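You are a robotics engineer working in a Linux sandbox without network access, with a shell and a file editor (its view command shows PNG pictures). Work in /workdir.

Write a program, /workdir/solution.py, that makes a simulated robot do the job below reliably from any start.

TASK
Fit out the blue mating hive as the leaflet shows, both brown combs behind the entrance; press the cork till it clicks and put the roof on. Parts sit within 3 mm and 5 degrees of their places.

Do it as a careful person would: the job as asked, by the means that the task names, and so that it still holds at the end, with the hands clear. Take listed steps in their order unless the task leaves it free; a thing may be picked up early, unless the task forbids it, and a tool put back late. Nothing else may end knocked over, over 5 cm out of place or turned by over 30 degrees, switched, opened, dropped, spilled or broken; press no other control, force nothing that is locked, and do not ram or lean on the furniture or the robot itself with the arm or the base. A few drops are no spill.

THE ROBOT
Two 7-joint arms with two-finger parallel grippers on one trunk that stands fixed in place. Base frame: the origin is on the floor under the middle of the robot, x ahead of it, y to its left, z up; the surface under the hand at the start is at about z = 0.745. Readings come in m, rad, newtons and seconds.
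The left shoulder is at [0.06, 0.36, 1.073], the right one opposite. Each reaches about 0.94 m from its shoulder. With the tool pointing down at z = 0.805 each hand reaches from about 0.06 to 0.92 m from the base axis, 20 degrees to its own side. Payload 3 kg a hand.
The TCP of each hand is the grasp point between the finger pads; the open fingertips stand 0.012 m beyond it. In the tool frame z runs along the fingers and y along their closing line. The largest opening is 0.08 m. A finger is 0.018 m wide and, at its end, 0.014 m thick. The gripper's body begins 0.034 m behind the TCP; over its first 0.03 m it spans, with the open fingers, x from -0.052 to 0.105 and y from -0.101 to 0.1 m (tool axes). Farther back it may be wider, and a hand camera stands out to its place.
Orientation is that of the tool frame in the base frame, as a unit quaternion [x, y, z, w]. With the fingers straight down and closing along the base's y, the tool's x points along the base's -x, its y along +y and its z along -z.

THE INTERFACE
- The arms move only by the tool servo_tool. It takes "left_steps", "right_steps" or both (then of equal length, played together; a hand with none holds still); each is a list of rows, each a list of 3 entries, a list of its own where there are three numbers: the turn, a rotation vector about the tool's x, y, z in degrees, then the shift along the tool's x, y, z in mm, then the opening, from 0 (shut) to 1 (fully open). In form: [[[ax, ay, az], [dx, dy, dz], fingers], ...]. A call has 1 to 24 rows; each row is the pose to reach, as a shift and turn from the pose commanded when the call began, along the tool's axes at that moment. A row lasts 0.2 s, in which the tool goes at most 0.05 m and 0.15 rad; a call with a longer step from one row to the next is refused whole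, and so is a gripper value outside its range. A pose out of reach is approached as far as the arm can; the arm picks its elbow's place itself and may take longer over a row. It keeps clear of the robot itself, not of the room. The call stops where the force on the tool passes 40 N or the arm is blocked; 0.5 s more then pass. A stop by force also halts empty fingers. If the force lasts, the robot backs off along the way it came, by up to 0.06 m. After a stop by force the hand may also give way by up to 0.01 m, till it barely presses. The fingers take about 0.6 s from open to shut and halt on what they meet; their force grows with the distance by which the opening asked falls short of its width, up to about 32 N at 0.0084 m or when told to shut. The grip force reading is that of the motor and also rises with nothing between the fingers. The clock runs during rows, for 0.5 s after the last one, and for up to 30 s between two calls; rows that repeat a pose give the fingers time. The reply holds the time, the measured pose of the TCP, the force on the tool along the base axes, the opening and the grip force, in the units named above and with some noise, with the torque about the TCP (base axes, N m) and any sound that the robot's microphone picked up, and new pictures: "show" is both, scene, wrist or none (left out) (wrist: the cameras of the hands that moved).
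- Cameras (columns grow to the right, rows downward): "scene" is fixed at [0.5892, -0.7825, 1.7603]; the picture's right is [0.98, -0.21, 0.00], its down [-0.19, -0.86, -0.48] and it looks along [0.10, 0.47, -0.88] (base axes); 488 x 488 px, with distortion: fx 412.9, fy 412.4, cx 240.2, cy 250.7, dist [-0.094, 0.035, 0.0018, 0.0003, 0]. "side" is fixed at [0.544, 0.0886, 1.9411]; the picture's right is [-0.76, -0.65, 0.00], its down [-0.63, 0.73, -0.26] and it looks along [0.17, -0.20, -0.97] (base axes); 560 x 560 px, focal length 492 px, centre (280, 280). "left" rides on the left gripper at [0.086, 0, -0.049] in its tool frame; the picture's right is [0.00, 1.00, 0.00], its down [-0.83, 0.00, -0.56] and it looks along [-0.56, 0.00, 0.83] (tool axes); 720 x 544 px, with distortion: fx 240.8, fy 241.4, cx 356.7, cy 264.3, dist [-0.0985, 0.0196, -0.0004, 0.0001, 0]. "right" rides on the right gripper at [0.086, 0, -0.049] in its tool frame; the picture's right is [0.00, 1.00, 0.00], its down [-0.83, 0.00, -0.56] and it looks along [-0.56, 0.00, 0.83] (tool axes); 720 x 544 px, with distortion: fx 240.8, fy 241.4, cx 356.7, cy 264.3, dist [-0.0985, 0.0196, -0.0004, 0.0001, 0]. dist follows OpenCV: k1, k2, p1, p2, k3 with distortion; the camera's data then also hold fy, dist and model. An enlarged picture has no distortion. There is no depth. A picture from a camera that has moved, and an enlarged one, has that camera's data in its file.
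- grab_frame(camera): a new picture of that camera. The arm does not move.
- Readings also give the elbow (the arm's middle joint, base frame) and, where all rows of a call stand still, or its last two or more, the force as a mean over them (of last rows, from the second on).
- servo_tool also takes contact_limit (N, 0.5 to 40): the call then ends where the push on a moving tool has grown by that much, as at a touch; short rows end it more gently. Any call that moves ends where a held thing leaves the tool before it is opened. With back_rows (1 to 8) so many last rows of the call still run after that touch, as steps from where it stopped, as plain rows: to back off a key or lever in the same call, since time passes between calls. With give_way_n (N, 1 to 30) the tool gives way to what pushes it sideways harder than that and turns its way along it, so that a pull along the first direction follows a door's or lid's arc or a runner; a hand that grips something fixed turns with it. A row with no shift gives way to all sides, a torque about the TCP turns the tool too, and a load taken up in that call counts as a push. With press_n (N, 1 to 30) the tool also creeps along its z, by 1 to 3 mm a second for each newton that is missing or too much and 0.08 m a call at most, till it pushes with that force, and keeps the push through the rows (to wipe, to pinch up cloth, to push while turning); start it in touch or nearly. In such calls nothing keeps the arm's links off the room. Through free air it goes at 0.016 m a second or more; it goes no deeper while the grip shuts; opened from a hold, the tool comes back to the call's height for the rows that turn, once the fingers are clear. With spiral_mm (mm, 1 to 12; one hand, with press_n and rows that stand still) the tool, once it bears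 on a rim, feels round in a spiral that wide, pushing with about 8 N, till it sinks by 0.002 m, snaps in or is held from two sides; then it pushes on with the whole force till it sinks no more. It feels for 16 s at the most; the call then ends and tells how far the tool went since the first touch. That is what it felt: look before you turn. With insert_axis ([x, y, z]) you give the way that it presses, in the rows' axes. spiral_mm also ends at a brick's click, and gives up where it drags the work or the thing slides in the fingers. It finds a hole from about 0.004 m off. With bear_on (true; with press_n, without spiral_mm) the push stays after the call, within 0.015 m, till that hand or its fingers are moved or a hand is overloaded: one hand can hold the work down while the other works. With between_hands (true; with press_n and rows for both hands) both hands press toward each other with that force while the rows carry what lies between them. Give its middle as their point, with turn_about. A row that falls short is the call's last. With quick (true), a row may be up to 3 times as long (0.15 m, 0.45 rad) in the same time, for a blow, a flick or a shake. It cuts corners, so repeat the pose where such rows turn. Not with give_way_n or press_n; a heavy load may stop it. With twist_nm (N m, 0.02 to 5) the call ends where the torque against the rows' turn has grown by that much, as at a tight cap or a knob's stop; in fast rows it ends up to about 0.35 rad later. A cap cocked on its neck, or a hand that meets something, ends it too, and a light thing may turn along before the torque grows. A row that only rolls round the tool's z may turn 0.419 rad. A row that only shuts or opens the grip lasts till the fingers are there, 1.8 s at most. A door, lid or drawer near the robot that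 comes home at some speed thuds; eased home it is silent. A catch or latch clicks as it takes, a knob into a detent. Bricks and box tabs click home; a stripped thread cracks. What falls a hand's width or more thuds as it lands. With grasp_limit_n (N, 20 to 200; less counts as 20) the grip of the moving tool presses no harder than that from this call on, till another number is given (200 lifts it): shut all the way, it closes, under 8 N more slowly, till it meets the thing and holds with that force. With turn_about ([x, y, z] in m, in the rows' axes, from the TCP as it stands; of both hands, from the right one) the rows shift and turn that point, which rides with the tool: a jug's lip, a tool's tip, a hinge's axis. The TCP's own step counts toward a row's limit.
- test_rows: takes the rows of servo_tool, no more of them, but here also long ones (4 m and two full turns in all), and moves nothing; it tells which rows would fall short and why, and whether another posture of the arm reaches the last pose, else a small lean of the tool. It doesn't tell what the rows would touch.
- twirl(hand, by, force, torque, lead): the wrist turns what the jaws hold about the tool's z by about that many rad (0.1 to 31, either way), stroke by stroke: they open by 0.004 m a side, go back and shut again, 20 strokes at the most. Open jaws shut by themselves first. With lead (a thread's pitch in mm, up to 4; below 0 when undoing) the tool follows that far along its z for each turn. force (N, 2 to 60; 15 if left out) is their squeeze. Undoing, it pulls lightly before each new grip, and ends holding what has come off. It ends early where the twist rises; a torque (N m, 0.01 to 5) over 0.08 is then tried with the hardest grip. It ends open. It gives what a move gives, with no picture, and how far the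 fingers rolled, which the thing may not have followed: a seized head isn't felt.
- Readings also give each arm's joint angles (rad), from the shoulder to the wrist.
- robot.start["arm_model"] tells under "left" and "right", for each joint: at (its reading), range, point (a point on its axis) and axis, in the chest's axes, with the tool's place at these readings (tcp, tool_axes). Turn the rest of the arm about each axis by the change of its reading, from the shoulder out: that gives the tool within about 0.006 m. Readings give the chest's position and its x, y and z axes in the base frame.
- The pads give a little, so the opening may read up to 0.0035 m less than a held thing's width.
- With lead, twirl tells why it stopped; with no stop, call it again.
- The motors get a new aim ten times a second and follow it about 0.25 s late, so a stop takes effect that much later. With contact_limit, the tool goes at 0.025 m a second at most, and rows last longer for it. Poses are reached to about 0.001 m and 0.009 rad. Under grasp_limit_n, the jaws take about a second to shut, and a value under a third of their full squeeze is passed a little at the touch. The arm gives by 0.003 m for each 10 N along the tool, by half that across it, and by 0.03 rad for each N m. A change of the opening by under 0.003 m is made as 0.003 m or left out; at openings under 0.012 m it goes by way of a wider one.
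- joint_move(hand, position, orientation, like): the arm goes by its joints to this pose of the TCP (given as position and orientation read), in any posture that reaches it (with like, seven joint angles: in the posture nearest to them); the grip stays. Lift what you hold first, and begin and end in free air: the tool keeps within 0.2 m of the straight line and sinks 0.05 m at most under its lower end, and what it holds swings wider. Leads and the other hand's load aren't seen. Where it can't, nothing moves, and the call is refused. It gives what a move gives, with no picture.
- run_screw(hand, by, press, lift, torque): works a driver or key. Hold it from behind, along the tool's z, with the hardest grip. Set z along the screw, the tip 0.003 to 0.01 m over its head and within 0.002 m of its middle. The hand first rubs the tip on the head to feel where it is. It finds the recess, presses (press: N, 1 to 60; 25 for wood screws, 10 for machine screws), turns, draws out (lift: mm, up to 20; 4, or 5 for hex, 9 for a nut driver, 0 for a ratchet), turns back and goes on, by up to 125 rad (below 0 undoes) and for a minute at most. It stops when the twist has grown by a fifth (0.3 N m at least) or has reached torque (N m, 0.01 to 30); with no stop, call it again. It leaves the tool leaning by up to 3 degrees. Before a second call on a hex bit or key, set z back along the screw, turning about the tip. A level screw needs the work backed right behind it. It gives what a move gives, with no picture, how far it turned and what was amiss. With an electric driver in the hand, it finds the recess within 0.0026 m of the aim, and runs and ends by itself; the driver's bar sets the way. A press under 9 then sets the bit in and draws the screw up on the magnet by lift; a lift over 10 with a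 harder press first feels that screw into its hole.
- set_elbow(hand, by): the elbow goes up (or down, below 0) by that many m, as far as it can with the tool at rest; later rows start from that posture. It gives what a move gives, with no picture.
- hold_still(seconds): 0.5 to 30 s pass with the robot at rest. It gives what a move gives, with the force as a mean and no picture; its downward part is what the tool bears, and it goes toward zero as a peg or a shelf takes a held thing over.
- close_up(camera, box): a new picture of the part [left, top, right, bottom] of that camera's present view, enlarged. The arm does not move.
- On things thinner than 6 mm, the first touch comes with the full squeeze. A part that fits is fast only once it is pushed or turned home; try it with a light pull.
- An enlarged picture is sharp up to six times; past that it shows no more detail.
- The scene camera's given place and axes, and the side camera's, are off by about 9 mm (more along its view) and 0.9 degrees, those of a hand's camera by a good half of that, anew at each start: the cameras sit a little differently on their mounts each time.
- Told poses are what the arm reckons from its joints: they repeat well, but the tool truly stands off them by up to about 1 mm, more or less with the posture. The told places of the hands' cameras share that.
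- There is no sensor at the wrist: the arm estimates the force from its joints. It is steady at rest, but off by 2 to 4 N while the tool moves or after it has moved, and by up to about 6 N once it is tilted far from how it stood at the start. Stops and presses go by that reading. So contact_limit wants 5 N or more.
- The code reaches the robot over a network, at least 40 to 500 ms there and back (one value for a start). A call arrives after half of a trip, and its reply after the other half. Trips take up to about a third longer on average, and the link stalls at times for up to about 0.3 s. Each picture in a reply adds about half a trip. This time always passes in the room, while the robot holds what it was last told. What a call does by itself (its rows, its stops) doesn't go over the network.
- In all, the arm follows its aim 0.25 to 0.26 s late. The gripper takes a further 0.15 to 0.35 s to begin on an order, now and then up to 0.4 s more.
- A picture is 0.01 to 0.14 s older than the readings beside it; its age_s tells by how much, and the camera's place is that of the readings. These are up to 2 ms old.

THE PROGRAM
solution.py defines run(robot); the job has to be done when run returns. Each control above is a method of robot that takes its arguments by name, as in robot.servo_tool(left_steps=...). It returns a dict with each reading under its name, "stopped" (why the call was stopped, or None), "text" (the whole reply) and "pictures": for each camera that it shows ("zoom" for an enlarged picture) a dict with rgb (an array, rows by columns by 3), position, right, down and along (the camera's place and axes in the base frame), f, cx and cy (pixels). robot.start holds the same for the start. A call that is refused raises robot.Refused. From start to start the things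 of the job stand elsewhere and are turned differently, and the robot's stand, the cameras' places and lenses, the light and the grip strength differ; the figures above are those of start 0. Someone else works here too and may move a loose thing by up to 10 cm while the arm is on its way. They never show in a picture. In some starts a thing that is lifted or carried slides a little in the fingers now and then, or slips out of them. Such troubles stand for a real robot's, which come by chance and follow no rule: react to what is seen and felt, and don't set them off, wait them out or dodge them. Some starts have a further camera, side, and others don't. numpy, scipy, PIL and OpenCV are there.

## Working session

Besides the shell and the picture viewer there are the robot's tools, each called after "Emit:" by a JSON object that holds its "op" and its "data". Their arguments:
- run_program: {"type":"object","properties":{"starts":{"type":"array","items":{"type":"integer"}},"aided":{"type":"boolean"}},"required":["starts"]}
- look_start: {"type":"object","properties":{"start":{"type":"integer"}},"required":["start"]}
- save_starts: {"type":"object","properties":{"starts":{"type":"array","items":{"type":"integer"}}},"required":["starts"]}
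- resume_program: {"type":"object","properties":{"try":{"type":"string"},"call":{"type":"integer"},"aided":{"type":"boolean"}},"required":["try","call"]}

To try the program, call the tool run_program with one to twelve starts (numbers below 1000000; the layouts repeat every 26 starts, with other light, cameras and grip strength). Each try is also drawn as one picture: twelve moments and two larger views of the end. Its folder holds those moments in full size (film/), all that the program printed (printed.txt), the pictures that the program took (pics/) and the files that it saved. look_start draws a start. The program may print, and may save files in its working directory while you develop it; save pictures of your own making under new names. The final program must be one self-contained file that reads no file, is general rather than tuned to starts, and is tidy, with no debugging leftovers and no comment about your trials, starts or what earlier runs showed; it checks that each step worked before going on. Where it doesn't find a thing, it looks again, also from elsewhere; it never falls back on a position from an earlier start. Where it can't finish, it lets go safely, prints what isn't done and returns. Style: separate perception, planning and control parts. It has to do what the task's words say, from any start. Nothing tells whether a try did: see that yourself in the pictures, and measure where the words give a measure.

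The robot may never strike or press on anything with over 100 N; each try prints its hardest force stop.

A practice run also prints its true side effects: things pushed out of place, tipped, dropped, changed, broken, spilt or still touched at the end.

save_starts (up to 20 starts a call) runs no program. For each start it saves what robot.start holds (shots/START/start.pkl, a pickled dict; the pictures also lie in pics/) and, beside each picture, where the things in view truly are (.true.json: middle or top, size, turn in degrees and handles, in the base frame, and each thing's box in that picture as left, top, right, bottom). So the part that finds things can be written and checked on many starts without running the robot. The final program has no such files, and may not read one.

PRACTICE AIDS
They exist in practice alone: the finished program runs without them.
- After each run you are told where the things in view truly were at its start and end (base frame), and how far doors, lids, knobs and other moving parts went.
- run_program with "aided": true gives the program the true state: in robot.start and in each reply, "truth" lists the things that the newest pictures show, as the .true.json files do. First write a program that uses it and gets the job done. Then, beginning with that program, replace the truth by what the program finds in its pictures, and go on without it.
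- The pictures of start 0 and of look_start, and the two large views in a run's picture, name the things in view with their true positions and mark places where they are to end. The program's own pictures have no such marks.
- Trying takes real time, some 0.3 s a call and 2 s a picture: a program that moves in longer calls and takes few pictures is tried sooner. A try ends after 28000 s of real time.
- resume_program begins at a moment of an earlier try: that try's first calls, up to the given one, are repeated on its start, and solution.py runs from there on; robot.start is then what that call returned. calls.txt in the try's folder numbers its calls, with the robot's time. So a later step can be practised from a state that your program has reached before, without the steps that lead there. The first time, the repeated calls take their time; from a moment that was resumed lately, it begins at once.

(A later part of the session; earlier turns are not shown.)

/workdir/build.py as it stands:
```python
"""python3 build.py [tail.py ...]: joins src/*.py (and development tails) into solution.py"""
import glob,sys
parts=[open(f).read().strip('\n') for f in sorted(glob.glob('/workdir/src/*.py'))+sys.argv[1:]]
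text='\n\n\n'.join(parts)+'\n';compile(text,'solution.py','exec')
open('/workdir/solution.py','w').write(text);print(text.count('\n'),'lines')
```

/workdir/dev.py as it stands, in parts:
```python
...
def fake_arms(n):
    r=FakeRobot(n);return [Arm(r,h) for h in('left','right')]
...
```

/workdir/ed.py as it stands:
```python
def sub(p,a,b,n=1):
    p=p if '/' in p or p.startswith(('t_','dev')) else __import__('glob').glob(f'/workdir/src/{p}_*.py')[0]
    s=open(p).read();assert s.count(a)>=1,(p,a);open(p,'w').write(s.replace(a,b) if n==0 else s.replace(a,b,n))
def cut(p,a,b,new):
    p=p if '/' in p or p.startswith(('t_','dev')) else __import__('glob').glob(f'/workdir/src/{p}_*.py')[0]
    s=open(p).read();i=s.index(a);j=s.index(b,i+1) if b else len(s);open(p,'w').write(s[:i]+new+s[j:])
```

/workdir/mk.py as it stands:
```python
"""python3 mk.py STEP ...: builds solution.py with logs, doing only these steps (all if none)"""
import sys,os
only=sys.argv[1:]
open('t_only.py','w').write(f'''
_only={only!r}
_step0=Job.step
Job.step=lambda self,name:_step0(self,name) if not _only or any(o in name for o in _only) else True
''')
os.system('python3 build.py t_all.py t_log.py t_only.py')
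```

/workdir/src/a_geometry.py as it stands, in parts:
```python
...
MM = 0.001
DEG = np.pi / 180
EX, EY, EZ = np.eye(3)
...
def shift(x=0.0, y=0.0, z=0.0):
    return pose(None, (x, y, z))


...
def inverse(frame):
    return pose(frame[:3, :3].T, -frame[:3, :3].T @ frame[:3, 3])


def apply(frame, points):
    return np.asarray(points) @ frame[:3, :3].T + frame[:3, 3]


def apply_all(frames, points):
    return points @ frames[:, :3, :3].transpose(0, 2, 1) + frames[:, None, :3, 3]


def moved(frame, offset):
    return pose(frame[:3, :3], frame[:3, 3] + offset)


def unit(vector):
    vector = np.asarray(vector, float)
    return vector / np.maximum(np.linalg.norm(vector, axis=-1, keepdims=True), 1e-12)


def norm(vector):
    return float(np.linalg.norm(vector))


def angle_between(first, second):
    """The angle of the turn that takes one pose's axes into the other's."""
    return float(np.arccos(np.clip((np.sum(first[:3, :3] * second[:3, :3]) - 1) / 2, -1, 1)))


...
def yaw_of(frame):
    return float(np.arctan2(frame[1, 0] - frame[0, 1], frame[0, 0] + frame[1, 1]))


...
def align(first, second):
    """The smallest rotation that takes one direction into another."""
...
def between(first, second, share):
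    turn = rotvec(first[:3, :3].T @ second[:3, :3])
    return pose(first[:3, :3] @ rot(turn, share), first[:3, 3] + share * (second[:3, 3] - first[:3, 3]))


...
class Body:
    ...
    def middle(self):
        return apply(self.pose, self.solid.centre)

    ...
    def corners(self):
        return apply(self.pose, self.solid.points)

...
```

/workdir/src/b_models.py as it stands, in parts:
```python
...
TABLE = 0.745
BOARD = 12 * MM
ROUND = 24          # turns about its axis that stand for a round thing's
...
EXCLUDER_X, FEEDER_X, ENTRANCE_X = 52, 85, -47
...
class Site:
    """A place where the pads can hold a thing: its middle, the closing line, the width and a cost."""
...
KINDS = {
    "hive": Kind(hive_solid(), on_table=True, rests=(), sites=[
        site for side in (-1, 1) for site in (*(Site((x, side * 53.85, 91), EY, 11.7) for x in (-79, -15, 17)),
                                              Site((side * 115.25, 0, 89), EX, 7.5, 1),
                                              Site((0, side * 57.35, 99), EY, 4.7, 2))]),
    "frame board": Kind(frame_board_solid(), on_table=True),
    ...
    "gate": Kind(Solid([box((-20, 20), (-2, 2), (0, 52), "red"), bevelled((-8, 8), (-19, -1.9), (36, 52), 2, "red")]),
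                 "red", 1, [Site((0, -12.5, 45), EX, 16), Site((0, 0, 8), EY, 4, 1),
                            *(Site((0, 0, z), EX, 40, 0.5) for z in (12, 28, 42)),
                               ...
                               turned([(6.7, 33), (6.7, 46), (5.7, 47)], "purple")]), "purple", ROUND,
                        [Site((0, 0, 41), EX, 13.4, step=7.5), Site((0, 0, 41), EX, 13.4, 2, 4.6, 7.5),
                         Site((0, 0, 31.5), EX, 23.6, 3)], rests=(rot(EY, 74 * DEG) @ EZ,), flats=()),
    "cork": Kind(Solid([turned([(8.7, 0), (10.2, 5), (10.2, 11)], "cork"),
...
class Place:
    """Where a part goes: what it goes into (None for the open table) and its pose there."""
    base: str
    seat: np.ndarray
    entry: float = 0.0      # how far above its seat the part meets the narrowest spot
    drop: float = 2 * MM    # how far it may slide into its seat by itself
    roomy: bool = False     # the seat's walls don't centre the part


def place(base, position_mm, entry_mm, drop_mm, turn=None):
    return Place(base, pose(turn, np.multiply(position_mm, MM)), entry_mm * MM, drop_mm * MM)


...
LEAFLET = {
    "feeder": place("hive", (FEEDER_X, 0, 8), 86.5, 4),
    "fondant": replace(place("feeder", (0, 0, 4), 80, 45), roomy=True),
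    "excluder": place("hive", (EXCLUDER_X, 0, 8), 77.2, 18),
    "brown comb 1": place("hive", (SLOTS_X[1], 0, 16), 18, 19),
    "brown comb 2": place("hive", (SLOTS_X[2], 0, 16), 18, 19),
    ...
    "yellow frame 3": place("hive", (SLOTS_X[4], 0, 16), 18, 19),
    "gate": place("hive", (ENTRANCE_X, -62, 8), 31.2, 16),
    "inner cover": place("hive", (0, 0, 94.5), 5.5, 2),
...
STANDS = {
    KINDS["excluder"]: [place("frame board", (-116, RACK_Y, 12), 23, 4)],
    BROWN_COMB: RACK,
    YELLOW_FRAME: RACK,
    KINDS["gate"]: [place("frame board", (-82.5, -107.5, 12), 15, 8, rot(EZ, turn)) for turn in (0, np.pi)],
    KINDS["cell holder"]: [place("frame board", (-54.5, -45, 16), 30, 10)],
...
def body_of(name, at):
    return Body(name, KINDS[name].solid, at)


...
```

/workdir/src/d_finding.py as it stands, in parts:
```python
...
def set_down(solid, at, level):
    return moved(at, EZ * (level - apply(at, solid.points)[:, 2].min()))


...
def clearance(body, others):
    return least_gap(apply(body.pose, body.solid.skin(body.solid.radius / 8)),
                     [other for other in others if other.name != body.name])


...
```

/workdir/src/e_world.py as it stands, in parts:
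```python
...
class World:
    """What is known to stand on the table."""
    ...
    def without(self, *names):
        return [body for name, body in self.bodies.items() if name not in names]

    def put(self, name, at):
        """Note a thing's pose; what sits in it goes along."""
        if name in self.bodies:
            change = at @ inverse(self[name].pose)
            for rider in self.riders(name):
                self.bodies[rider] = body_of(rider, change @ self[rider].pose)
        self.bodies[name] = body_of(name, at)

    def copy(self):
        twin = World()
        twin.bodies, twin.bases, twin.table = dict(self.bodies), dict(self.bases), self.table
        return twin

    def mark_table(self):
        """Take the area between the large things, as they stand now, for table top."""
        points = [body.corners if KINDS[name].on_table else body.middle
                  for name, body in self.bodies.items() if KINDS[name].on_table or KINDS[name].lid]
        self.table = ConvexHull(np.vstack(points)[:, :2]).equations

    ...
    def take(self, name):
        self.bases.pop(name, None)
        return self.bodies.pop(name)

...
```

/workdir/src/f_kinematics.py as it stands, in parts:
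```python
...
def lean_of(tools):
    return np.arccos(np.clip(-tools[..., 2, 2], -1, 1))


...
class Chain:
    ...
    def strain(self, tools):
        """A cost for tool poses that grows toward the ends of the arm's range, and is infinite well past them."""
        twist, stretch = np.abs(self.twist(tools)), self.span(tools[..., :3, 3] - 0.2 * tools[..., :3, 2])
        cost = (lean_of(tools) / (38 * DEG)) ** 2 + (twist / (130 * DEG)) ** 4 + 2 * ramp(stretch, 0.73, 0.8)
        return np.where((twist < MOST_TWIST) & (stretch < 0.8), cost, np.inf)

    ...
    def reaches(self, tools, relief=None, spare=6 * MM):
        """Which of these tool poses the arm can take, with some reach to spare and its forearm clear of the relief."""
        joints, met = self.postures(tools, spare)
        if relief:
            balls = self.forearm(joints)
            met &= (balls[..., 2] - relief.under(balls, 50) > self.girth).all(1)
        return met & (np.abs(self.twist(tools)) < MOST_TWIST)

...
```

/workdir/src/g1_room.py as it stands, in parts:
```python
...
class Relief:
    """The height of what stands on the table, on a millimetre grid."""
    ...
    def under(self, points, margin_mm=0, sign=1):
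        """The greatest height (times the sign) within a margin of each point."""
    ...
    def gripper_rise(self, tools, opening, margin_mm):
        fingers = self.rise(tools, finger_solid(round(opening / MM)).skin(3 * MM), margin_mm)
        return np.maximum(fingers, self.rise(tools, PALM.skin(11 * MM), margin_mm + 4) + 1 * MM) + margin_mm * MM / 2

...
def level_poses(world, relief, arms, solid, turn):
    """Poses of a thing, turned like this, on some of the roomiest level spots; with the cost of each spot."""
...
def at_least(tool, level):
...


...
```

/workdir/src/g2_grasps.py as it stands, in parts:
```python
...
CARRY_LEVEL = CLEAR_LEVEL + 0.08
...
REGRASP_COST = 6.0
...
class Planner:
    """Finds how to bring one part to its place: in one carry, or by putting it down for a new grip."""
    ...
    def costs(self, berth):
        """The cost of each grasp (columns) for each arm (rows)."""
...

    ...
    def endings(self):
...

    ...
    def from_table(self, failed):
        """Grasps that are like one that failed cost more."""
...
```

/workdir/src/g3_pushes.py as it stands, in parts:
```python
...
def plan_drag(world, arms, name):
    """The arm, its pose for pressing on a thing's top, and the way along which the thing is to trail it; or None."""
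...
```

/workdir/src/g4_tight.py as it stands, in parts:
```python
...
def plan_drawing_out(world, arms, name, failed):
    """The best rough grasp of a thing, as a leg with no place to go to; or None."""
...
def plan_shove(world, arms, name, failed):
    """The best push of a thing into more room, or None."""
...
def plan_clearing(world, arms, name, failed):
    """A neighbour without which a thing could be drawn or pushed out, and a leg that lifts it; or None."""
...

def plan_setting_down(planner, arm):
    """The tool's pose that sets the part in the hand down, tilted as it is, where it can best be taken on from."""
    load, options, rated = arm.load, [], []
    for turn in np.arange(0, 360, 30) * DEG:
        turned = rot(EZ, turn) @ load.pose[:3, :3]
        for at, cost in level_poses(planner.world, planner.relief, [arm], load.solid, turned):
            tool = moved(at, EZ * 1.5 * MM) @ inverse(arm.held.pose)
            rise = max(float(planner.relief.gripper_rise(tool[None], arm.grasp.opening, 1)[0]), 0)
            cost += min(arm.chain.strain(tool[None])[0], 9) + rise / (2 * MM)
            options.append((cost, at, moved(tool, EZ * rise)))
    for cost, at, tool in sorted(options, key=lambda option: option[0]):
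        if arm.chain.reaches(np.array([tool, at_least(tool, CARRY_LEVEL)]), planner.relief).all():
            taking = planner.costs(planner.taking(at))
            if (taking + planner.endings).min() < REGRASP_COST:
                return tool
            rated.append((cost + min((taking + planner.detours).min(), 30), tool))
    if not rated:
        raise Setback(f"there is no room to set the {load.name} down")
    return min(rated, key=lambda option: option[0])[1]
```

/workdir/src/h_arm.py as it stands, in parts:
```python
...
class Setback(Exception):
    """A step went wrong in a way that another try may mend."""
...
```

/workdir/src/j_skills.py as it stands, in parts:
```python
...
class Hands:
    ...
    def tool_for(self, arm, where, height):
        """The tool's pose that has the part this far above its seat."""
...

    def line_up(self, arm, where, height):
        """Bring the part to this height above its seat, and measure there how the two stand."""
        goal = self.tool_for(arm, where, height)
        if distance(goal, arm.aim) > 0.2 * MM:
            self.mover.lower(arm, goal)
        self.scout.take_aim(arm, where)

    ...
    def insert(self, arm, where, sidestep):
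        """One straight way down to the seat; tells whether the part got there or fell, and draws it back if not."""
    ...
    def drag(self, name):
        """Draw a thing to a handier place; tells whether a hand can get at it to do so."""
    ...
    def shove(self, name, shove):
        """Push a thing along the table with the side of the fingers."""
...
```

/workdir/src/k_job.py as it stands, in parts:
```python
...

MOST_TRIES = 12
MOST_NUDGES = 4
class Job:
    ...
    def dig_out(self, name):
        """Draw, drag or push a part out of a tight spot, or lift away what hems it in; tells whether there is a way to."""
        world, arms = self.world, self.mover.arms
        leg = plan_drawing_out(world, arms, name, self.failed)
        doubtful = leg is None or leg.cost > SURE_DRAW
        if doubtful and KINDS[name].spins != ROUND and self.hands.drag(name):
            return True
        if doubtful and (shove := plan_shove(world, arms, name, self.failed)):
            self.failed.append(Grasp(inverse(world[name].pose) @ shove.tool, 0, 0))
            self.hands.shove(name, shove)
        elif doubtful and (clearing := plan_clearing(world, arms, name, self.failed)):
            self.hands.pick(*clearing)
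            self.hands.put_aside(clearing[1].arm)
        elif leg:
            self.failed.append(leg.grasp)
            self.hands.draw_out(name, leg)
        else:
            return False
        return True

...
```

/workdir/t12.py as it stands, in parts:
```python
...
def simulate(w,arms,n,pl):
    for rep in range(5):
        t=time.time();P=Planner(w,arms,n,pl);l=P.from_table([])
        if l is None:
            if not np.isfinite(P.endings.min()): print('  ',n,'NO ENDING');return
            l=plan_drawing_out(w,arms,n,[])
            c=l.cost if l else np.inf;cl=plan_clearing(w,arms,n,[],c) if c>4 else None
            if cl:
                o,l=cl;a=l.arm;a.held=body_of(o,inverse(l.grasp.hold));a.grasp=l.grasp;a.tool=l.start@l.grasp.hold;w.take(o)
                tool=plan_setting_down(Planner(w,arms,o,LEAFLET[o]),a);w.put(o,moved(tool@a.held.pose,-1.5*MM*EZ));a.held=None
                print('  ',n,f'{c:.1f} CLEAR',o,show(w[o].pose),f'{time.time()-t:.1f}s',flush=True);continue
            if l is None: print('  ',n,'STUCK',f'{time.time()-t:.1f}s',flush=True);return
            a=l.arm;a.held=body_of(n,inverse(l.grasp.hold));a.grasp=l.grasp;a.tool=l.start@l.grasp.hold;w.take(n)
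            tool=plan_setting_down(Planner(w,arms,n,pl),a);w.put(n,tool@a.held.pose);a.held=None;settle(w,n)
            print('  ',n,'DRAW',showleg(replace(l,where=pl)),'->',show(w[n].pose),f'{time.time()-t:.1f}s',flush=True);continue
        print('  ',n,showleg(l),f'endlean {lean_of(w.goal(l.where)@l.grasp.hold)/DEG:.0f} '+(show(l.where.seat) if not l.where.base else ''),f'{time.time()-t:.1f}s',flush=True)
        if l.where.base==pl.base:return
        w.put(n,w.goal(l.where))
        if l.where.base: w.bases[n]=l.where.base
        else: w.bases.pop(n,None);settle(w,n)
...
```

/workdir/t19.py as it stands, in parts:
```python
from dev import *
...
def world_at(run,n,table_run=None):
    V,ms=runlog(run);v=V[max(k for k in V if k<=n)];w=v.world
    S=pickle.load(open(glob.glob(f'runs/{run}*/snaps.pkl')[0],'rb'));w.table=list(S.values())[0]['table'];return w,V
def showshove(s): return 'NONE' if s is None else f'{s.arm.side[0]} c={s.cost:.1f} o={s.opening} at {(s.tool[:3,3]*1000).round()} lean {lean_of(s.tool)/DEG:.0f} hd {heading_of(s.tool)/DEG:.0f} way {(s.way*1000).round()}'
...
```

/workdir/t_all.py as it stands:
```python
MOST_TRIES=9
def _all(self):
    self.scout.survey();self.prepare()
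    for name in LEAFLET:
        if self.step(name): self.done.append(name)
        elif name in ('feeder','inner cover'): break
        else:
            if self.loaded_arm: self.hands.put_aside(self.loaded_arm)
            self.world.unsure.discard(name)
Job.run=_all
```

View /workdir/v/m.png

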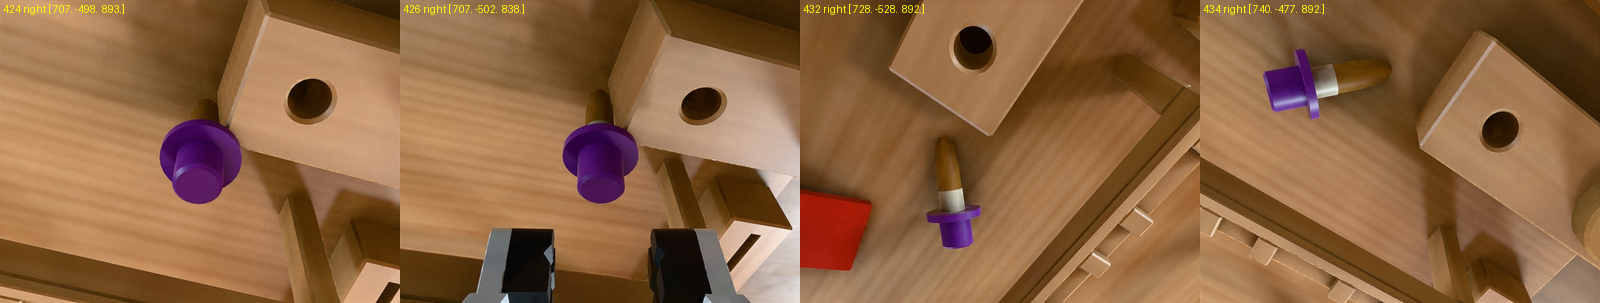

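```bash
cd /workdir && cp -r src /tmp/src_bak2 && cat > /tmp/e1.py <<'EOF'
import sys;sys.path.insert(0,'/workdir')
from ed import *
sub('b','''[Site((0, 0, 41), EX, 13.4, step=7.5), Site((0, 0, 41), EX, 13.4, 2, 4.6, 7.5),
                         Site((0, 0, 31.5), EX, 23.6, 3)], rests=(rot(EY, 74 * DEG) @ EZ,), flats=()),''',
'''[Site((0, 0, 43.5), EX, 13.4, step=90), Site((0, 0, 41), EX, 13.4, 0.3, step=7.5),
                         Site((0, 0, 41), EX, 13.4, 2.3, 4.6, 7.5), Site((0, 0, 31.5), EX, 23.6, 3)],
                        rests=(rot(EY, 74 * DEG) @ EZ,), flats=()),''')
sub('b','''[Site((0, -12.5, 45), EX, 16), Site((0, 0, 8), EY, 4, 1),''','''[Site((0, -12.5, 45), EX, 16), Site((0, 0, 8), EY, 4, 1), Site((0, -8.5, 44), EY, 21, 1),''')
sub('b','''    roomy: bool = False     # the seat's walls don't centre the part
''','''    roomy: bool = False     # the seat's walls don't centre the part
    wide: tuple = (0, 0, 0)  # how far it keeps to the side, in the base's axes, on its way down to that spot
''')
sub('b','''"gate": place("hive", (ENTRANCE_X, -62, 8), 31.2, 16),''','''"gate": replace(place("hive", (ENTRANCE_X, -62, 8), 31.2, 16), wide=-2.5 * MM * EY),''')
sub('j','''        goal = self.tool_for(arm, where, height)
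        if distance''','''        goal = self.tool_for(arm, where, height)
        if where.base:
            goal = moved(goal, self.world[where.base].pose[:3, :3] @ where.wide)
        if distance''')
cut('g4','def plan_setting_down',None,'''def tippings(kind, load, tool):
    """Turns of a part in the hand: for each one, how the part would come to rest if it were let go like that."""
    yield np.eye(4), np.eye(4)
    for up in kind.rests:
        whole = pose(align(load.pose[:3, :3] @ up, EZ))
        turns = np.array([between(np.eye(4), whole, share) for share in np.linspace(0, 1, 19)])
        turns = turns[np.flatnonzero(np.r_[True, lean_of(turns[1:] @ tool) < 36 * DEG])[-1]:]
        heights = -apply_all(turns, load.corners - load.middle)[..., 2].min(1)
        if angle_between(turns[0], np.eye(4)) > 20 * DEG and (np.diff(heights) < 0).all():
            yield turns[0], whole


def plan_setting_down(planner, arm):
    """The tool's pose that sets the part in the hand down where, and tipped as, it can best be taken on from."""
    load, options, rated = arm.load, [], []
    for k, (tip, rest) in enumerate(tippings(planner.kind, load, arm.tool)):
        for turn in (pose(rot(EZ, yaw)) for yaw in np.arange(0, 360, 30) * DEG):
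            for at, cost in level_poses(planner.world, planner.relief, [arm], load.solid, (turn @ rest @ load.pose)[:3, :3]):
                landed = load.at(at)
                let_go = pose((turn @ tip @ load.pose)[:3, :3], landed.middle) @ shift(*-load.solid.centre)
                tool = set_down(load.solid, let_go, landed.corners[:, 2].min() + 1.5 * MM) @ inverse(arm.held.pose)
                rise = max(float(planner.relief.gripper_rise(tool[None], arm.grasp.opening, 1)[0]), 0)
                cost += min(arm.chain.strain(tool[None])[0], 9) + rise / (2 * MM) + 2 * (k > 0)
                options.append((cost, at, moved(tool, EZ * rise)))
    for cost, at, tool in sorted(options, key=lambda option: option[0]):
        if arm.chain.reaches(np.array([tool, at_least(tool, CARRY_LEVEL)]), planner.relief).all():
            taking = planner.costs(planner.taking(at))
            if (taking + planner.endings).min() < REGRASP_COST:
                return tool
            rated.append((cost + min((taking + planner.detours).min(), 30), tool))
    if not rated:
        raise Setback(f"there is no room to set the {load.name} down")
    return min(rated, key=lambda option: option[0])[1]
''')
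EOF
python3 /tmp/e1.py; grep -n "def set_down" -A8 src/*.py; cat t8.py | head -30; python3 t27.py 032_start2 245 2 | head -14;  python3 t27.py 032_start2 226 2 | head -14
```

```text
src/d_finding.py:9:def set_down(solid, at, level):
src/d_finding.py-10-    return moved(at, EZ * (level - apply(at, solid.points)[:, 2].min()))
src/d_finding.py-11-
src/d_finding.py-12-
src/d_finding.py-13-@functools.lru_cache(maxsize=None)
src/d_finding.py-14-def level_edges(solid, up):
src/d_finding.py-15-    """For a solid lying with this direction up: its pose, points on the rims of its top faces, their directions."""
src/d_finding.py-16-    lying = set_down(solid, pose(align(up, EZ)), 0)
src/d_finding.py-17-    normals = solid.edge_normals @ lying[:3, :3].T
from dev import *
import dev
def world_of(s):
    w=World()
    for n,b in known(s).items(): w.put(n,b.pose)
    for n in list(w.bodies):
        if any(alike(n,w[n].pose,w.goal(x),8*MM) for x in w.stands(n)): w.bases[n]='frame board'
    w.mark_table();return w
if __name__=='__main__':
  for s in map(int,sys.argv[1:]):
    w=world_of(s);arms=fake_arms(s);t=time.time()
    _tw=trouble_with;L=[]
    def tw(w,a,at): r=_tw(w,a,at);L.append(f'({at[0,3]:.2f},{at[1,3]:.2f},{yaw_of(at)/DEG:.0f}):{r:.0f}');return r
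    dev.trouble_with=tw;l=plan_hive_move(w,arms,[]);dev.trouble_with=_tw
    print(s,'HIVE',*L,showleg(l),l and show(l.where.seat),f'{time.time()-t:.0f}s')
    if l: w.put('hive',l.where.seat)
    for n,pl in LEAFLET.items():
        if n=='roof': w.put(n,moved(w[n].pose,way_into_reach(arms,w[n])[1]))
        for rep in range(3 if n in w.bodies else 0):
            t=time.time();l=Planner(w,arms,n,pl).from_table([])
            if l is None or l.where.base!=pl.base or rep or l.cost>7 or n in('gate','inner cover','roof'):
                print('  ',n,showleg(l),'' if l is None else f'endlean {lean_of(w.goal(l.where)@l.grasp.hold)/DEG:.0f} '+(show(l.where.seat) if not l.where.base else ''),f'{time.time()-t:.1f}s',flush=True)
            if l is None or l.where.base==pl.base:break
            w.put(n,w.goal(l.where))
        w.put(n,w.goal(pl));w.bases[n]=pl.base
[ 680.9 -289.6  762.4] yaw 109.36 tilt 90.45 [[ 0.34 -0.48  0.81]
 [ 0.46 -0.67 -0.59]
 [ 0.82  0.57 -0.01]] [ 706.7 -151.4  744.8] yaw -6.58 tilt 0.18
1217 grasps
taking 10 endings 9 [  inf 0.767] detours 129
frame board [0. 0. 1.] [ 621. -446.  757.] -91 7.5 inf
frame board [-0. -0.  1.] [ 621. -446.  757.] 89 10.1 inf
None [0.  0.9 0.4] [ 664. -566.  759.] -45 17.2 inf
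None [0.  0.9 0.4] [ 672. -585.  759.] -90 17.2 inf
None [0.  0.9 0.4] [ 724. -281.  747.] -45 20.0 inf
None [0.  0.9 0.4] [ 664. -604.  759.] -135 20.1 inf
None [0.  0.9 0.4] [ 780. -288.  747.] 0 20.2 inf
None [0.  0.9 0.4] [ 705. -273.  747.] 0 21.3 inf
None [0.  0.9 0.4] [ 686. -281.  747.] 45 21.4 inf
[ 556.1 -367.6  762.7] yaw 49.05 tilt 89.66 [[ 0.56 -0.82 -0.11]
 [-0.06  0.1  -0.99]
 [ 0.82  0.57  0.01]] [ 706.7 -151.4  744.8] yaw -6.58 tilt 0.18
1217 grasps
taking 31 endings 9 [  inf 0.767] detours 129
frame board [0. 0. 1.] [ 621. -446.  757.] -91 7.5 inf
frame board [-0. -0.  1.] [ 621. -446.  757.] 89 10.1 inf
None [0.  0.9 0.4] [ 664. -566.  759.] -45 17.2 inf
None [0.  0.9 0.4] [ 672. -585.  759.] -90 17.2 inf
None [0.  0.9 0.4] [ 724. -281.  747.] -45 20.0 inf
None [0.  0.9 0.4] [ 664. -604.  759.] -135 20.1 inf
None [0.  0.9 0.4] [ 780. -288.  747.] 0 20.2 inf
None [0.  0.9 0.4] [ 705. -273.  747.] 0 21.3 inf
None [0.  0.9 0.4] [ 686. -281.  747.] 45 21.4 inf
```

```bash
cd /workdir && cat > t28.py <<'EOF'
"""gate: offline chain with a quasi-static fall"""
from t19 import *
COG=np.array([0,-3.6,32.2])*MM
def fall(w,n):
    b=w[n];T=b.pose;P=b.solid.points-COG;u=T[2,:3].copy();u0=u.copy();h=lambda u:-(P@u.T).min(0)
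    rng=np.random.default_rng(0)
    for _ in range(400):
        c=unit(u+0.012*unit(rng.normal(size=(200,3))));k=h(c).argmin()
        if h(c[k])<h(u): u=c[k]
    R=align(T[:3,:3]@u,EZ)@T[:3,:3];c=apply(T,COG)
    level=float(Relief(w.without(n)).under(c))
    w.put(n,set_down(b.solid,pose(R,c)@shift(*-COG),level));return f'up {u0.round(2)}->{u.round(2)}'
def chain(w,arms,n='gate',verbose=True):
    pl=LEAFLET[n];out=[];failed=[];t=time.time()
    for rep in range(8):
        P=Planner(w,arms,n,pl);l=P.from_table([])
        if l is None:
            if not np.isfinite(P.endings.min()): out.append('NO ENDING');break
            l=plan_drawing_out(w,arms,n,failed);c=l.cost if l else np.inf
            if c>4 and (d:=plan_drag(w,arms,n)): out.append(f'drag({c:.1f}|{(d[2]*1000).round()})');w.put(n,moved(w[n].pose,d[2]));fall(w,n);continue
            if c>4 and (s:=plan_shove(w,arms,n,[])): out.append(f'shove({c:.1f})');w.put(n,moved(w[n].pose,s.way*(1-.004/norm(s.way))));fall(w,n);continue
            if l is None: out.append('STUCK');break
            failed.append(l.grasp);a=l.arm;a.held=body_of(n,inverse(l.grasp.hold));a.grasp=l.grasp;a.tool=l.start@l.grasp.hold;l0=lean_of(a.tool);w.take(n)
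            tool=plan_setting_down(Planner(w,arms,n,pl),a);w.put(n,tool@a.held.pose);a.held=None
            out.append(f'DRAW c={c:.1f} w={l.grasp.width/MM:.0f} lean {l0/DEG:.0f}>{lean_of(tool)/DEG:.0f} {(w[n].middle[:2]*1000).round()} {fall(w,n)}');continue
        out.append(f'{l.arm.side[0]} c={l.cost:.0f} w={l.grasp.width/MM:.0f} lean {lean_of(l.start@l.grasp.hold)/DEG:.0f}>{lean_of(w.goal(l.where)@l.grasp.hold)/DEG:.0f} {l.where.base}')
        if l.where.base==pl.base:break
        w.put(n,w.goal(l.where))
        if l.where.base: w.bases[n]=l.where.base
        else: w.bases.pop(n,None);out[-1]+=f' {(w[n].middle[:2]*1000).round()} '+fall(w,n)
    else: out.append('LOOP')
    print(*out,f'{time.time()-t:.0f}s',sep='\n    ',flush=True)
if __name__=='__main__':
    for a in sys.argv[1:]:
        run,n,st=a.split(',');w,V=world_at(run,int(n));print(a,end='');chain(w,fake_arms(int(st)))
EOF
python3 t28.py 032_start2,226,2 032_start2,245,2 032_start2,350,2 032_start2,401,2
```

```text
032_start2,226,2DRAW c=0.1 w=54 lean 6>35 [ 705. -300.] up [0.47 0.85 0.25]->[0.   0.91 0.41]
    r c=12 w=40 lean 21>45 frame board
    r c=2 w=16 lean 30>30 hive
    33s
032_start2,245,2DRAW c=0.1 w=54 lean 0>33 [ 705. -300.] up [0.42 0.87 0.26]->[0.   0.91 0.41]
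    r c=12 w=40 lean 21>45 frame board
    r c=2 w=16 lean 30>30 hive
    28s
032_start2,350,2drag(inf|[-58. -14.   0.])
    DRAW c=0.6 w=42 lean 12>12 [ 645. -585.] up [0.   0.91 0.41]->[0.   0.91 0.41]
    r c=10 w=40 lean 36>30 frame board
    r c=2 w=16 lean 30>30 hive
    25s
032_start2,401,2DRAW c=1.2 w=33 lean 6>6 [ 645. -585.] up [0.   0.9  0.45]->[-0.    0.91  0.41]
    r c=10 w=40 lean 36>30 frame board
    r c=2 w=16 lean 30>30 hive
    19s
```

```bash
cd /workdir && cat > /tmp/e2.py <<'EOF'
import sys;sys.path.insert(0,'/workdir')
from ed import *
sub('k','''        if doubtful and KINDS[name].spins != ROUND and self.hands.drag(name):''','''        if doubtful and KINDS[name].solid.radius > 45 * MM and self.hands.drag(name):''')
sub('k','MOST_TRIES = 12','MOST_TRIES = 16')
sub('/workdir/t28.py',"            if c>4 and (d:=","            if c>4 and KINDS[n].solid.radius>.045 and (d:=")
sub('/workdir/t28.py',"            if l is None: out.append('STUCK')","""            if c>4 and (cl:=plan_clearing(w,arms,n,[])): out.append(f'clear({cl[0]},{c:.1f})');w.take(cl[0]);continue
            if l is None: out.append('STUCK')""")
EOF
python3 /tmp/e2.py; cat > t29.py <<'EOF'
"""synthetic: the gate lying at random near its stand, in the logged worlds"""
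from t28 import *
CASES=[('032_start2',2),('032_start8',8),('026_start7',7),('026_start0',0),('018',9)]
K=KINDS['gate']
for seed in eval(sys.argv[1]):
    run,st=CASES[seed%len(CASES)];S=pickle.load(open(glob.glob(f'runs/{run}*/snaps.pkl')[0],'rb'))['gate']
    w=World();w.bodies={n:body_of(n,T) for n,T in S['poses'].items()};w.bases=dict(S['bases']);w.bases.pop('gate',None)
    if 'table' in S: w.table=S['table']
    else: w.mark_table()
    rng=np.random.default_rng(seed);B=w['frame board'].pose;home=w.goal(STANDS[K][0])[:3,3]
    while True:
        a,r=rng.uniform(0,2*np.pi),rng.uniform(30,80)*MM;up=[(0,.91,.41),(0,-1,0),(.82,.57,0),(-.82,.57,0),(0,.91,.41)][rng.integers(5)]
        T=pose(rot(EZ,rng.uniform(0,7))@align(up,EZ),home+rot(EZ,a)@EX*r)@shift(*-K.solid.centre)
        p=apply(inverse(B),apply(T,K.solid.centre));T=set_down(K.solid,T,TABLE+(BOARD if (abs(p[:2])<(.14,.135)).all() else 0)+.0001)
        if clearance(body_of('gate',T),w.without('gate'))>-.0003 and apply(T,K.solid.centre)[0]>.555: break
    w.put('gate',T);print(seed,st,up,(w['gate'].middle*1000).round(),f'{yaw_of(T)/DEG:.0f}',end=' ');chain(w,fake_arms(st))
EOF
mkdir -p /tmp/t29; (OMP_NUM_THREADS=1 nohup python3 t29.py 'range(0,40)' > /tmp/t29/a.txt 2>&1 &) ; sed -i 's/^MOST_TRIES=9/MOST_TRIES=11/' t_all.py; python3 mk.py
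```

```text
2989 lines
```

Emit:
{"op": "run_program", "data": {"starts": [6,1,3,4], "aided": true}}

```text
start 6: the program ran to its end; ended at 1223 s after 491 calls; force stops 0; side effects: none; picture: runs/033_start6/film.png
truly, at the start (base frame, m): mating hive body middle [0.753, -0.089, 0.795], turned -15.0 degrees; yellow foundation frame middle [0.845, -0.426, 0.804], turned -90.0 degrees; brown comb frame middle [0.845, -0.555, 0.804], turned -90.0 degrees; brown comb frame middle [0.845, -0.383, 0.804], turned -90.0 degrees; yellow foundation frame middle [0.845, -0.469, 0.804], turned -90.0 degrees; yellow foundation frame middle [0.845, -0.512, 0.804], turned -90.0 degrees; queen excluder middle [0.845, -0.33, 0.799], turned -90.0 degrees; hive feeder middle [0.672, -0.552, 0.799], turned -80.0 degrees; bee fondant middle [0.708, -0.465, 0.79], turned -90.0 degrees; entrance gate middle [0.632, -0.335, 0.758], turned -146.0 degrees; inner cover middle [0.703, 0.193, 0.767], turned -119.0 degrees; queen cell holder middle [0.76, -0.55, 0.78], turned 173.0 degrees; hive roof middle [0.925, 0.249, 0.788], turned -94.0 degrees; feed hole cork middle [0.735, -0.335, 0.794], turned -90.0 degrees; hive roof board middle [0.855, 0.253, 0.751], turned -94.0 degrees
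truly, at the end (base frame, m): mating hive body middle [0.753, -0.088, 0.795], turned -15.0 degrees; yellow foundation frame middle [0.758, -0.076, 0.799], turned -15.0 degrees; brown comb frame middle [0.696, -0.06, 0.799], turned -15.0 degrees; brown comb frame middle [0.727, -0.067, 0.799], turned -15.0 degrees; yellow foundation frame middle [0.789, -0.085, 0.799], turned -15.0 degrees; yellow foundation frame middle [0.665, -0.051, 0.799], turned -16.0 degrees; queen excluder middle [0.807, -0.09, 0.795], turned -15.0 degrees; hive feeder middle [0.839, -0.098, 0.795], turned -15.0 degrees; bee fondant middle [0.839, -0.099, 0.79], turned -13.0 degrees; entrance gate middle [0.693, -0.132, 0.779], turned -15.0 degrees; inner cover middle [0.757, -0.076, 0.849], turned -15.0 degrees; queen cell holder middle [0.711, -0.065, 0.838], turned -126.0 degrees; hive roof middle [0.757, -0.076, 0.862], turned -16.0 degrees; feed hole cork middle [0.838, -0.098, 0.847], turned -106.0 degrees; frame board middle [0.78, -0.445, 0.79], turned -90.0 degrees
                                                                                                                                                                                                                                                                                                                                                                                                                                                                                                                                                                                                                                                                                                                                                                                                                                                                                                                                                                                                                                                                                                                                                                                                                                                                                                                                                                                   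                                                                                                                                                                                                                                                                                                                                                                                                                                                                                                                                                                                                                                                                                                                                                                                                                                                                                                                                                                                                                                                                                                                                                                                                
[491 1971s] end

start 1: the program ran to its end; ended at 677 s after 333 calls; force stops 0; side effects: none; picture: runs/033_start1/film.png
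truly, at the start (base frame, m): mating hive body middle [0.699, -0.235, 0.795], turned -14.0 degrees; yellow foundation frame middle [0.795, -0.526, 0.804], turned -90.0 degrees; brown comb frame middle [0.795, -0.655, 0.804], turned -90.0 degrees; brown comb frame middle [0.795, -0.483, 0.804], turned -90.0 degrees; yellow foundation frame middle [0.795, -0.569, 0.804], turned -90.0 degrees; yellow foundation frame middle [0.795, -0.612, 0.804], turned -90.0 degrees; queen excluder middle [0.795, -0.43, 0.799], turned -90.0 degrees; hive feeder middle [0.625, -0.663, 0.799], turned 76.0 degrees; bee fondant middle [0.658, -0.565, 0.79], turned -90.0 degrees; entrance gate middle [0.613, -0.462, 0.782], turned -90.0 degrees; inner cover middle [0.666, 0.03, 0.767], turned 105.0 degrees; queen cell holder middle [0.638, -0.518, 0.766], turned -45.0 degrees; hive roof middle [0.861, 0.108, 0.788], turned -43.0 degrees; feed hole cork middle [0.685, -0.435, 0.794], turned -90.0 degrees
truly, at the end (base frame, m): mating hive body middle [0.699, -0.236, 0.795], turned -14.0 degrees; yellow foundation frame middle [0.703, -0.223, 0.799], turned -14.0 degrees; brown comb frame middle [0.672, -0.217, 0.799], turned -14.0 degrees; brown comb frame middle [0.641, -0.209, 0.799], turned -14.0 degrees; yellow foundation frame middle [0.734, -0.232, 0.799], turned -14.0 degrees; yellow foundation frame middle [0.61, -0.202, 0.799], turned -14.0 degrees; queen excluder middle [0.753, -0.236, 0.795], turned -14.0 degrees; hive feeder middle [0.784, -0.245, 0.795], turned 167.0 degrees; bee fondant middle [0.783, -0.245, 0.79], turned -11.0 degrees; entrance gate middle [0.639, -0.281, 0.779], turned -14.0 degrees; inner cover middle [0.703, -0.223, 0.849], turned -14.0 degrees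; queen cell holder middle [0.657, -0.212, 0.837], turned 62.0 degrees; hive roof middle [0.701, -0.224, 0.862], turned -14.0 degrees; feed hole cork middle [0.785, -0.244, 0.847], turned -77.0 degrees; frame board middle [0.73, -0.545, 0.79], turned -90.0 degrees
                                                                                                                                                                                                                                                                                                                                                                                                                                                                                                                                                                                                                                                                                                                                                                                                                                                                                                                                                                                                                                                                                                                                                                                                                                                                                                                                                                                                                                                                                                                                                                                                                                                                                                                                                                                                                                                                                                                                                                                                                                                                                                                                                                                                                       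                                                                                                                                                                                                                                                                                                                                                            
[333 1211s] end

start 3: the program ran to its end; ended at 717 s after 349 calls; force stops 0; side effects: none; picture: runs/033_start3/film.png
truly, at the start (base frame, m): mating hive body middle [0.732, -0.141, 0.795], turned -47.0 degrees; yellow foundation frame middle [0.8, -0.481, 0.804], turned -91.0 degrees; brown comb frame middle [0.798, -0.61, 0.804], turned -91.0 degrees; brown comb frame middle [0.801, -0.438, 0.804], turned -91.0 degrees; yellow foundation frame middle [0.799, -0.524, 0.804], turned -91.0 degrees; yellow foundation frame middle [0.799, -0.567, 0.804], turned -91.0 degrees; queen excluder middle [0.801, -0.385, 0.799], turned -91.0 degrees; hive feeder middle [0.661, -0.598, 0.799], turned -91.0 degrees; bee fondant middle [0.645, -0.493, 0.79], turned -105.0 degrees; entrance gate middle [0.621, -0.345, 0.757], turned 0.0 degrees; inner cover middle [0.69, 0.178, 0.767], turned 100.0 degrees; queen cell holder middle [0.658, -0.428, 0.78], turned 177.0 degrees; hive roof middle [0.93, 0.184, 0.788], turned 39.0 degrees; feed hole cork middle [0.691, -0.388, 0.794], turned -91.0 degrees; hive roof board middle [0.8, 0.22, 0.751], turned -90.0 degrees
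truly, at the end (base frame, m): mating hive body middle [0.732, -0.141, 0.795], turned -48.0 degrees; yellow foundation frame middle [0.677, -0.063, 0.799], turned -47.0 degrees; brown comb frame middle [0.722, -0.109, 0.799], turned -48.0 degrees; brown comb frame middle [0.699, -0.086, 0.799], turned -48.0 degrees; yellow foundation frame middle [0.743, -0.133, 0.799], turned -48.0 degrees; yellow foundation frame middle [0.764, -0.156, 0.799], turned -48.0 degrees; queen excluder middle [0.776, -0.171, 0.795], turned -48.0 degrees; hive feeder middle [0.799, -0.196, 0.795], turned -48.0 degrees; bee fondant middle [0.799, -0.195, 0.79], turned -48.0 degrees; entrance gate middle [0.657, -0.145, 0.779], turned -48.0 degrees; inner cover middle [0.741, -0.133, 0.849], turned -48.0 degrees; queen cell holder middle [0.709, -0.098, 0.838], turned -168.0 degrees; hive roof middle [0.741, -0.132, 0.862], turned -48.0 degrees; feed hole cork middle [0.798, -0.196, 0.847], turned -74.0 degrees; frame board middle [0.735, -0.499, 0.79], turned -91.0 degrees
                                                                                                                                                                                                                                                                                                                                                                                                                                                                                                                                                                                                                                                                                                                                                                                                                                                                                                                                                                                                                                                                                                                                                                                                                                                                                                                                                                                 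                                                                                                                                                                                                                                                                                                                                                                                                                                                                                                                                                                                                                                                                                                                                                                                                                                                                                                                                                                                                                                                                                                                                                                                                  
[349 1352s] end

start 4: the program ran to its end; ended at 2001 s after 767 calls; force stops 0; side effects: none; picture: runs/033_start4/film.png
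truly, at the start (base frame, m): mating hive body middle [0.693, -0.219, 0.795], turned 58.0 degrees; yellow foundation frame middle [0.795, -0.526, 0.804], turned -90.0 degrees; brown comb frame middle [0.795, -0.655, 0.804], turned -90.0 degrees; brown comb frame middle [0.795, -0.483, 0.804], turned -90.0 degrees; yellow foundation frame middle [0.795, -0.569, 0.804], turned -90.0 degrees; yellow foundation frame middle [0.795, -0.612, 0.804], turned -90.0 degrees; queen excluder middle [0.795, -0.43, 0.799], turned -90.0 degrees; hive feeder middle [0.658, -0.645, 0.799], turned -90.0 degrees; bee fondant middle [0.642, -0.57, 0.79], turned -59.0 degrees; entrance gate middle [0.611, -0.44, 0.783], turned 67.0 degrees; inner cover middle [0.645, 0.062, 0.767], turned -40.0 degrees; queen cell holder middle [0.685, -0.49, 0.784], turned -90.0 degrees; hive roof middle [0.907, 0.128, 0.786], turned -92.0 degrees; feed hole cork middle [0.685, -0.435, 0.794], turned -90.0 degrees
truly, at the end (base frame, m): mating hive body middle [0.676, -0.192, 0.795], turned -12.0 degrees; yellow foundation frame middle [0.586, -0.16, 0.799], turned -12.0 degrees; brown comb frame middle [0.617, -0.167, 0.799], turned -12.0 degrees; brown comb frame middle [0.648, -0.174, 0.799], turned -12.0 degrees; yellow foundation frame middle [0.711, -0.185, 0.799], turned -12.0 degrees; yellow foundation frame middle [0.68, -0.18, 0.799], turned -12.0 degrees; queen excluder middle [0.73, -0.191, 0.795], turned -12.0 degrees; hive feeder middle [0.76, -0.198, 0.795], turned -12.0 degrees; bee fondant middle [0.758, -0.199, 0.79], turned -12.0 degrees; entrance gate middle [0.618, -0.24, 0.779], turned -12.0 degrees; inner cover middle [0.68, -0.181, 0.849], turned -12.0 degrees; queen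 cell holder middle [0.633, -0.172, 0.838], turned -64.0 degrees; hive roof middle [0.679, -0.179, 0.862], turned -12.0 degrees; feed hole cork middle [0.762, -0.199, 0.847], turned -78.0 degrees; frame board middle [0.73, -0.545, 0.79], turned -90.0 degrees
                                                                                                                                                                                                                                                                                                                                                                                                                                                                                                                                                                                                                                                                                                                                                                                                                                                                                                                                                                                                                                                                                                                                                                                                                                                                                                                                                                                                                                                                                                                                                                                                                                                                                                                                                                                                                                                                                                                                                                                                                                                                                                                                                                                                                             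                                                                                                                                                                                                                                                                                                                                                      
[767 3141s] end
```

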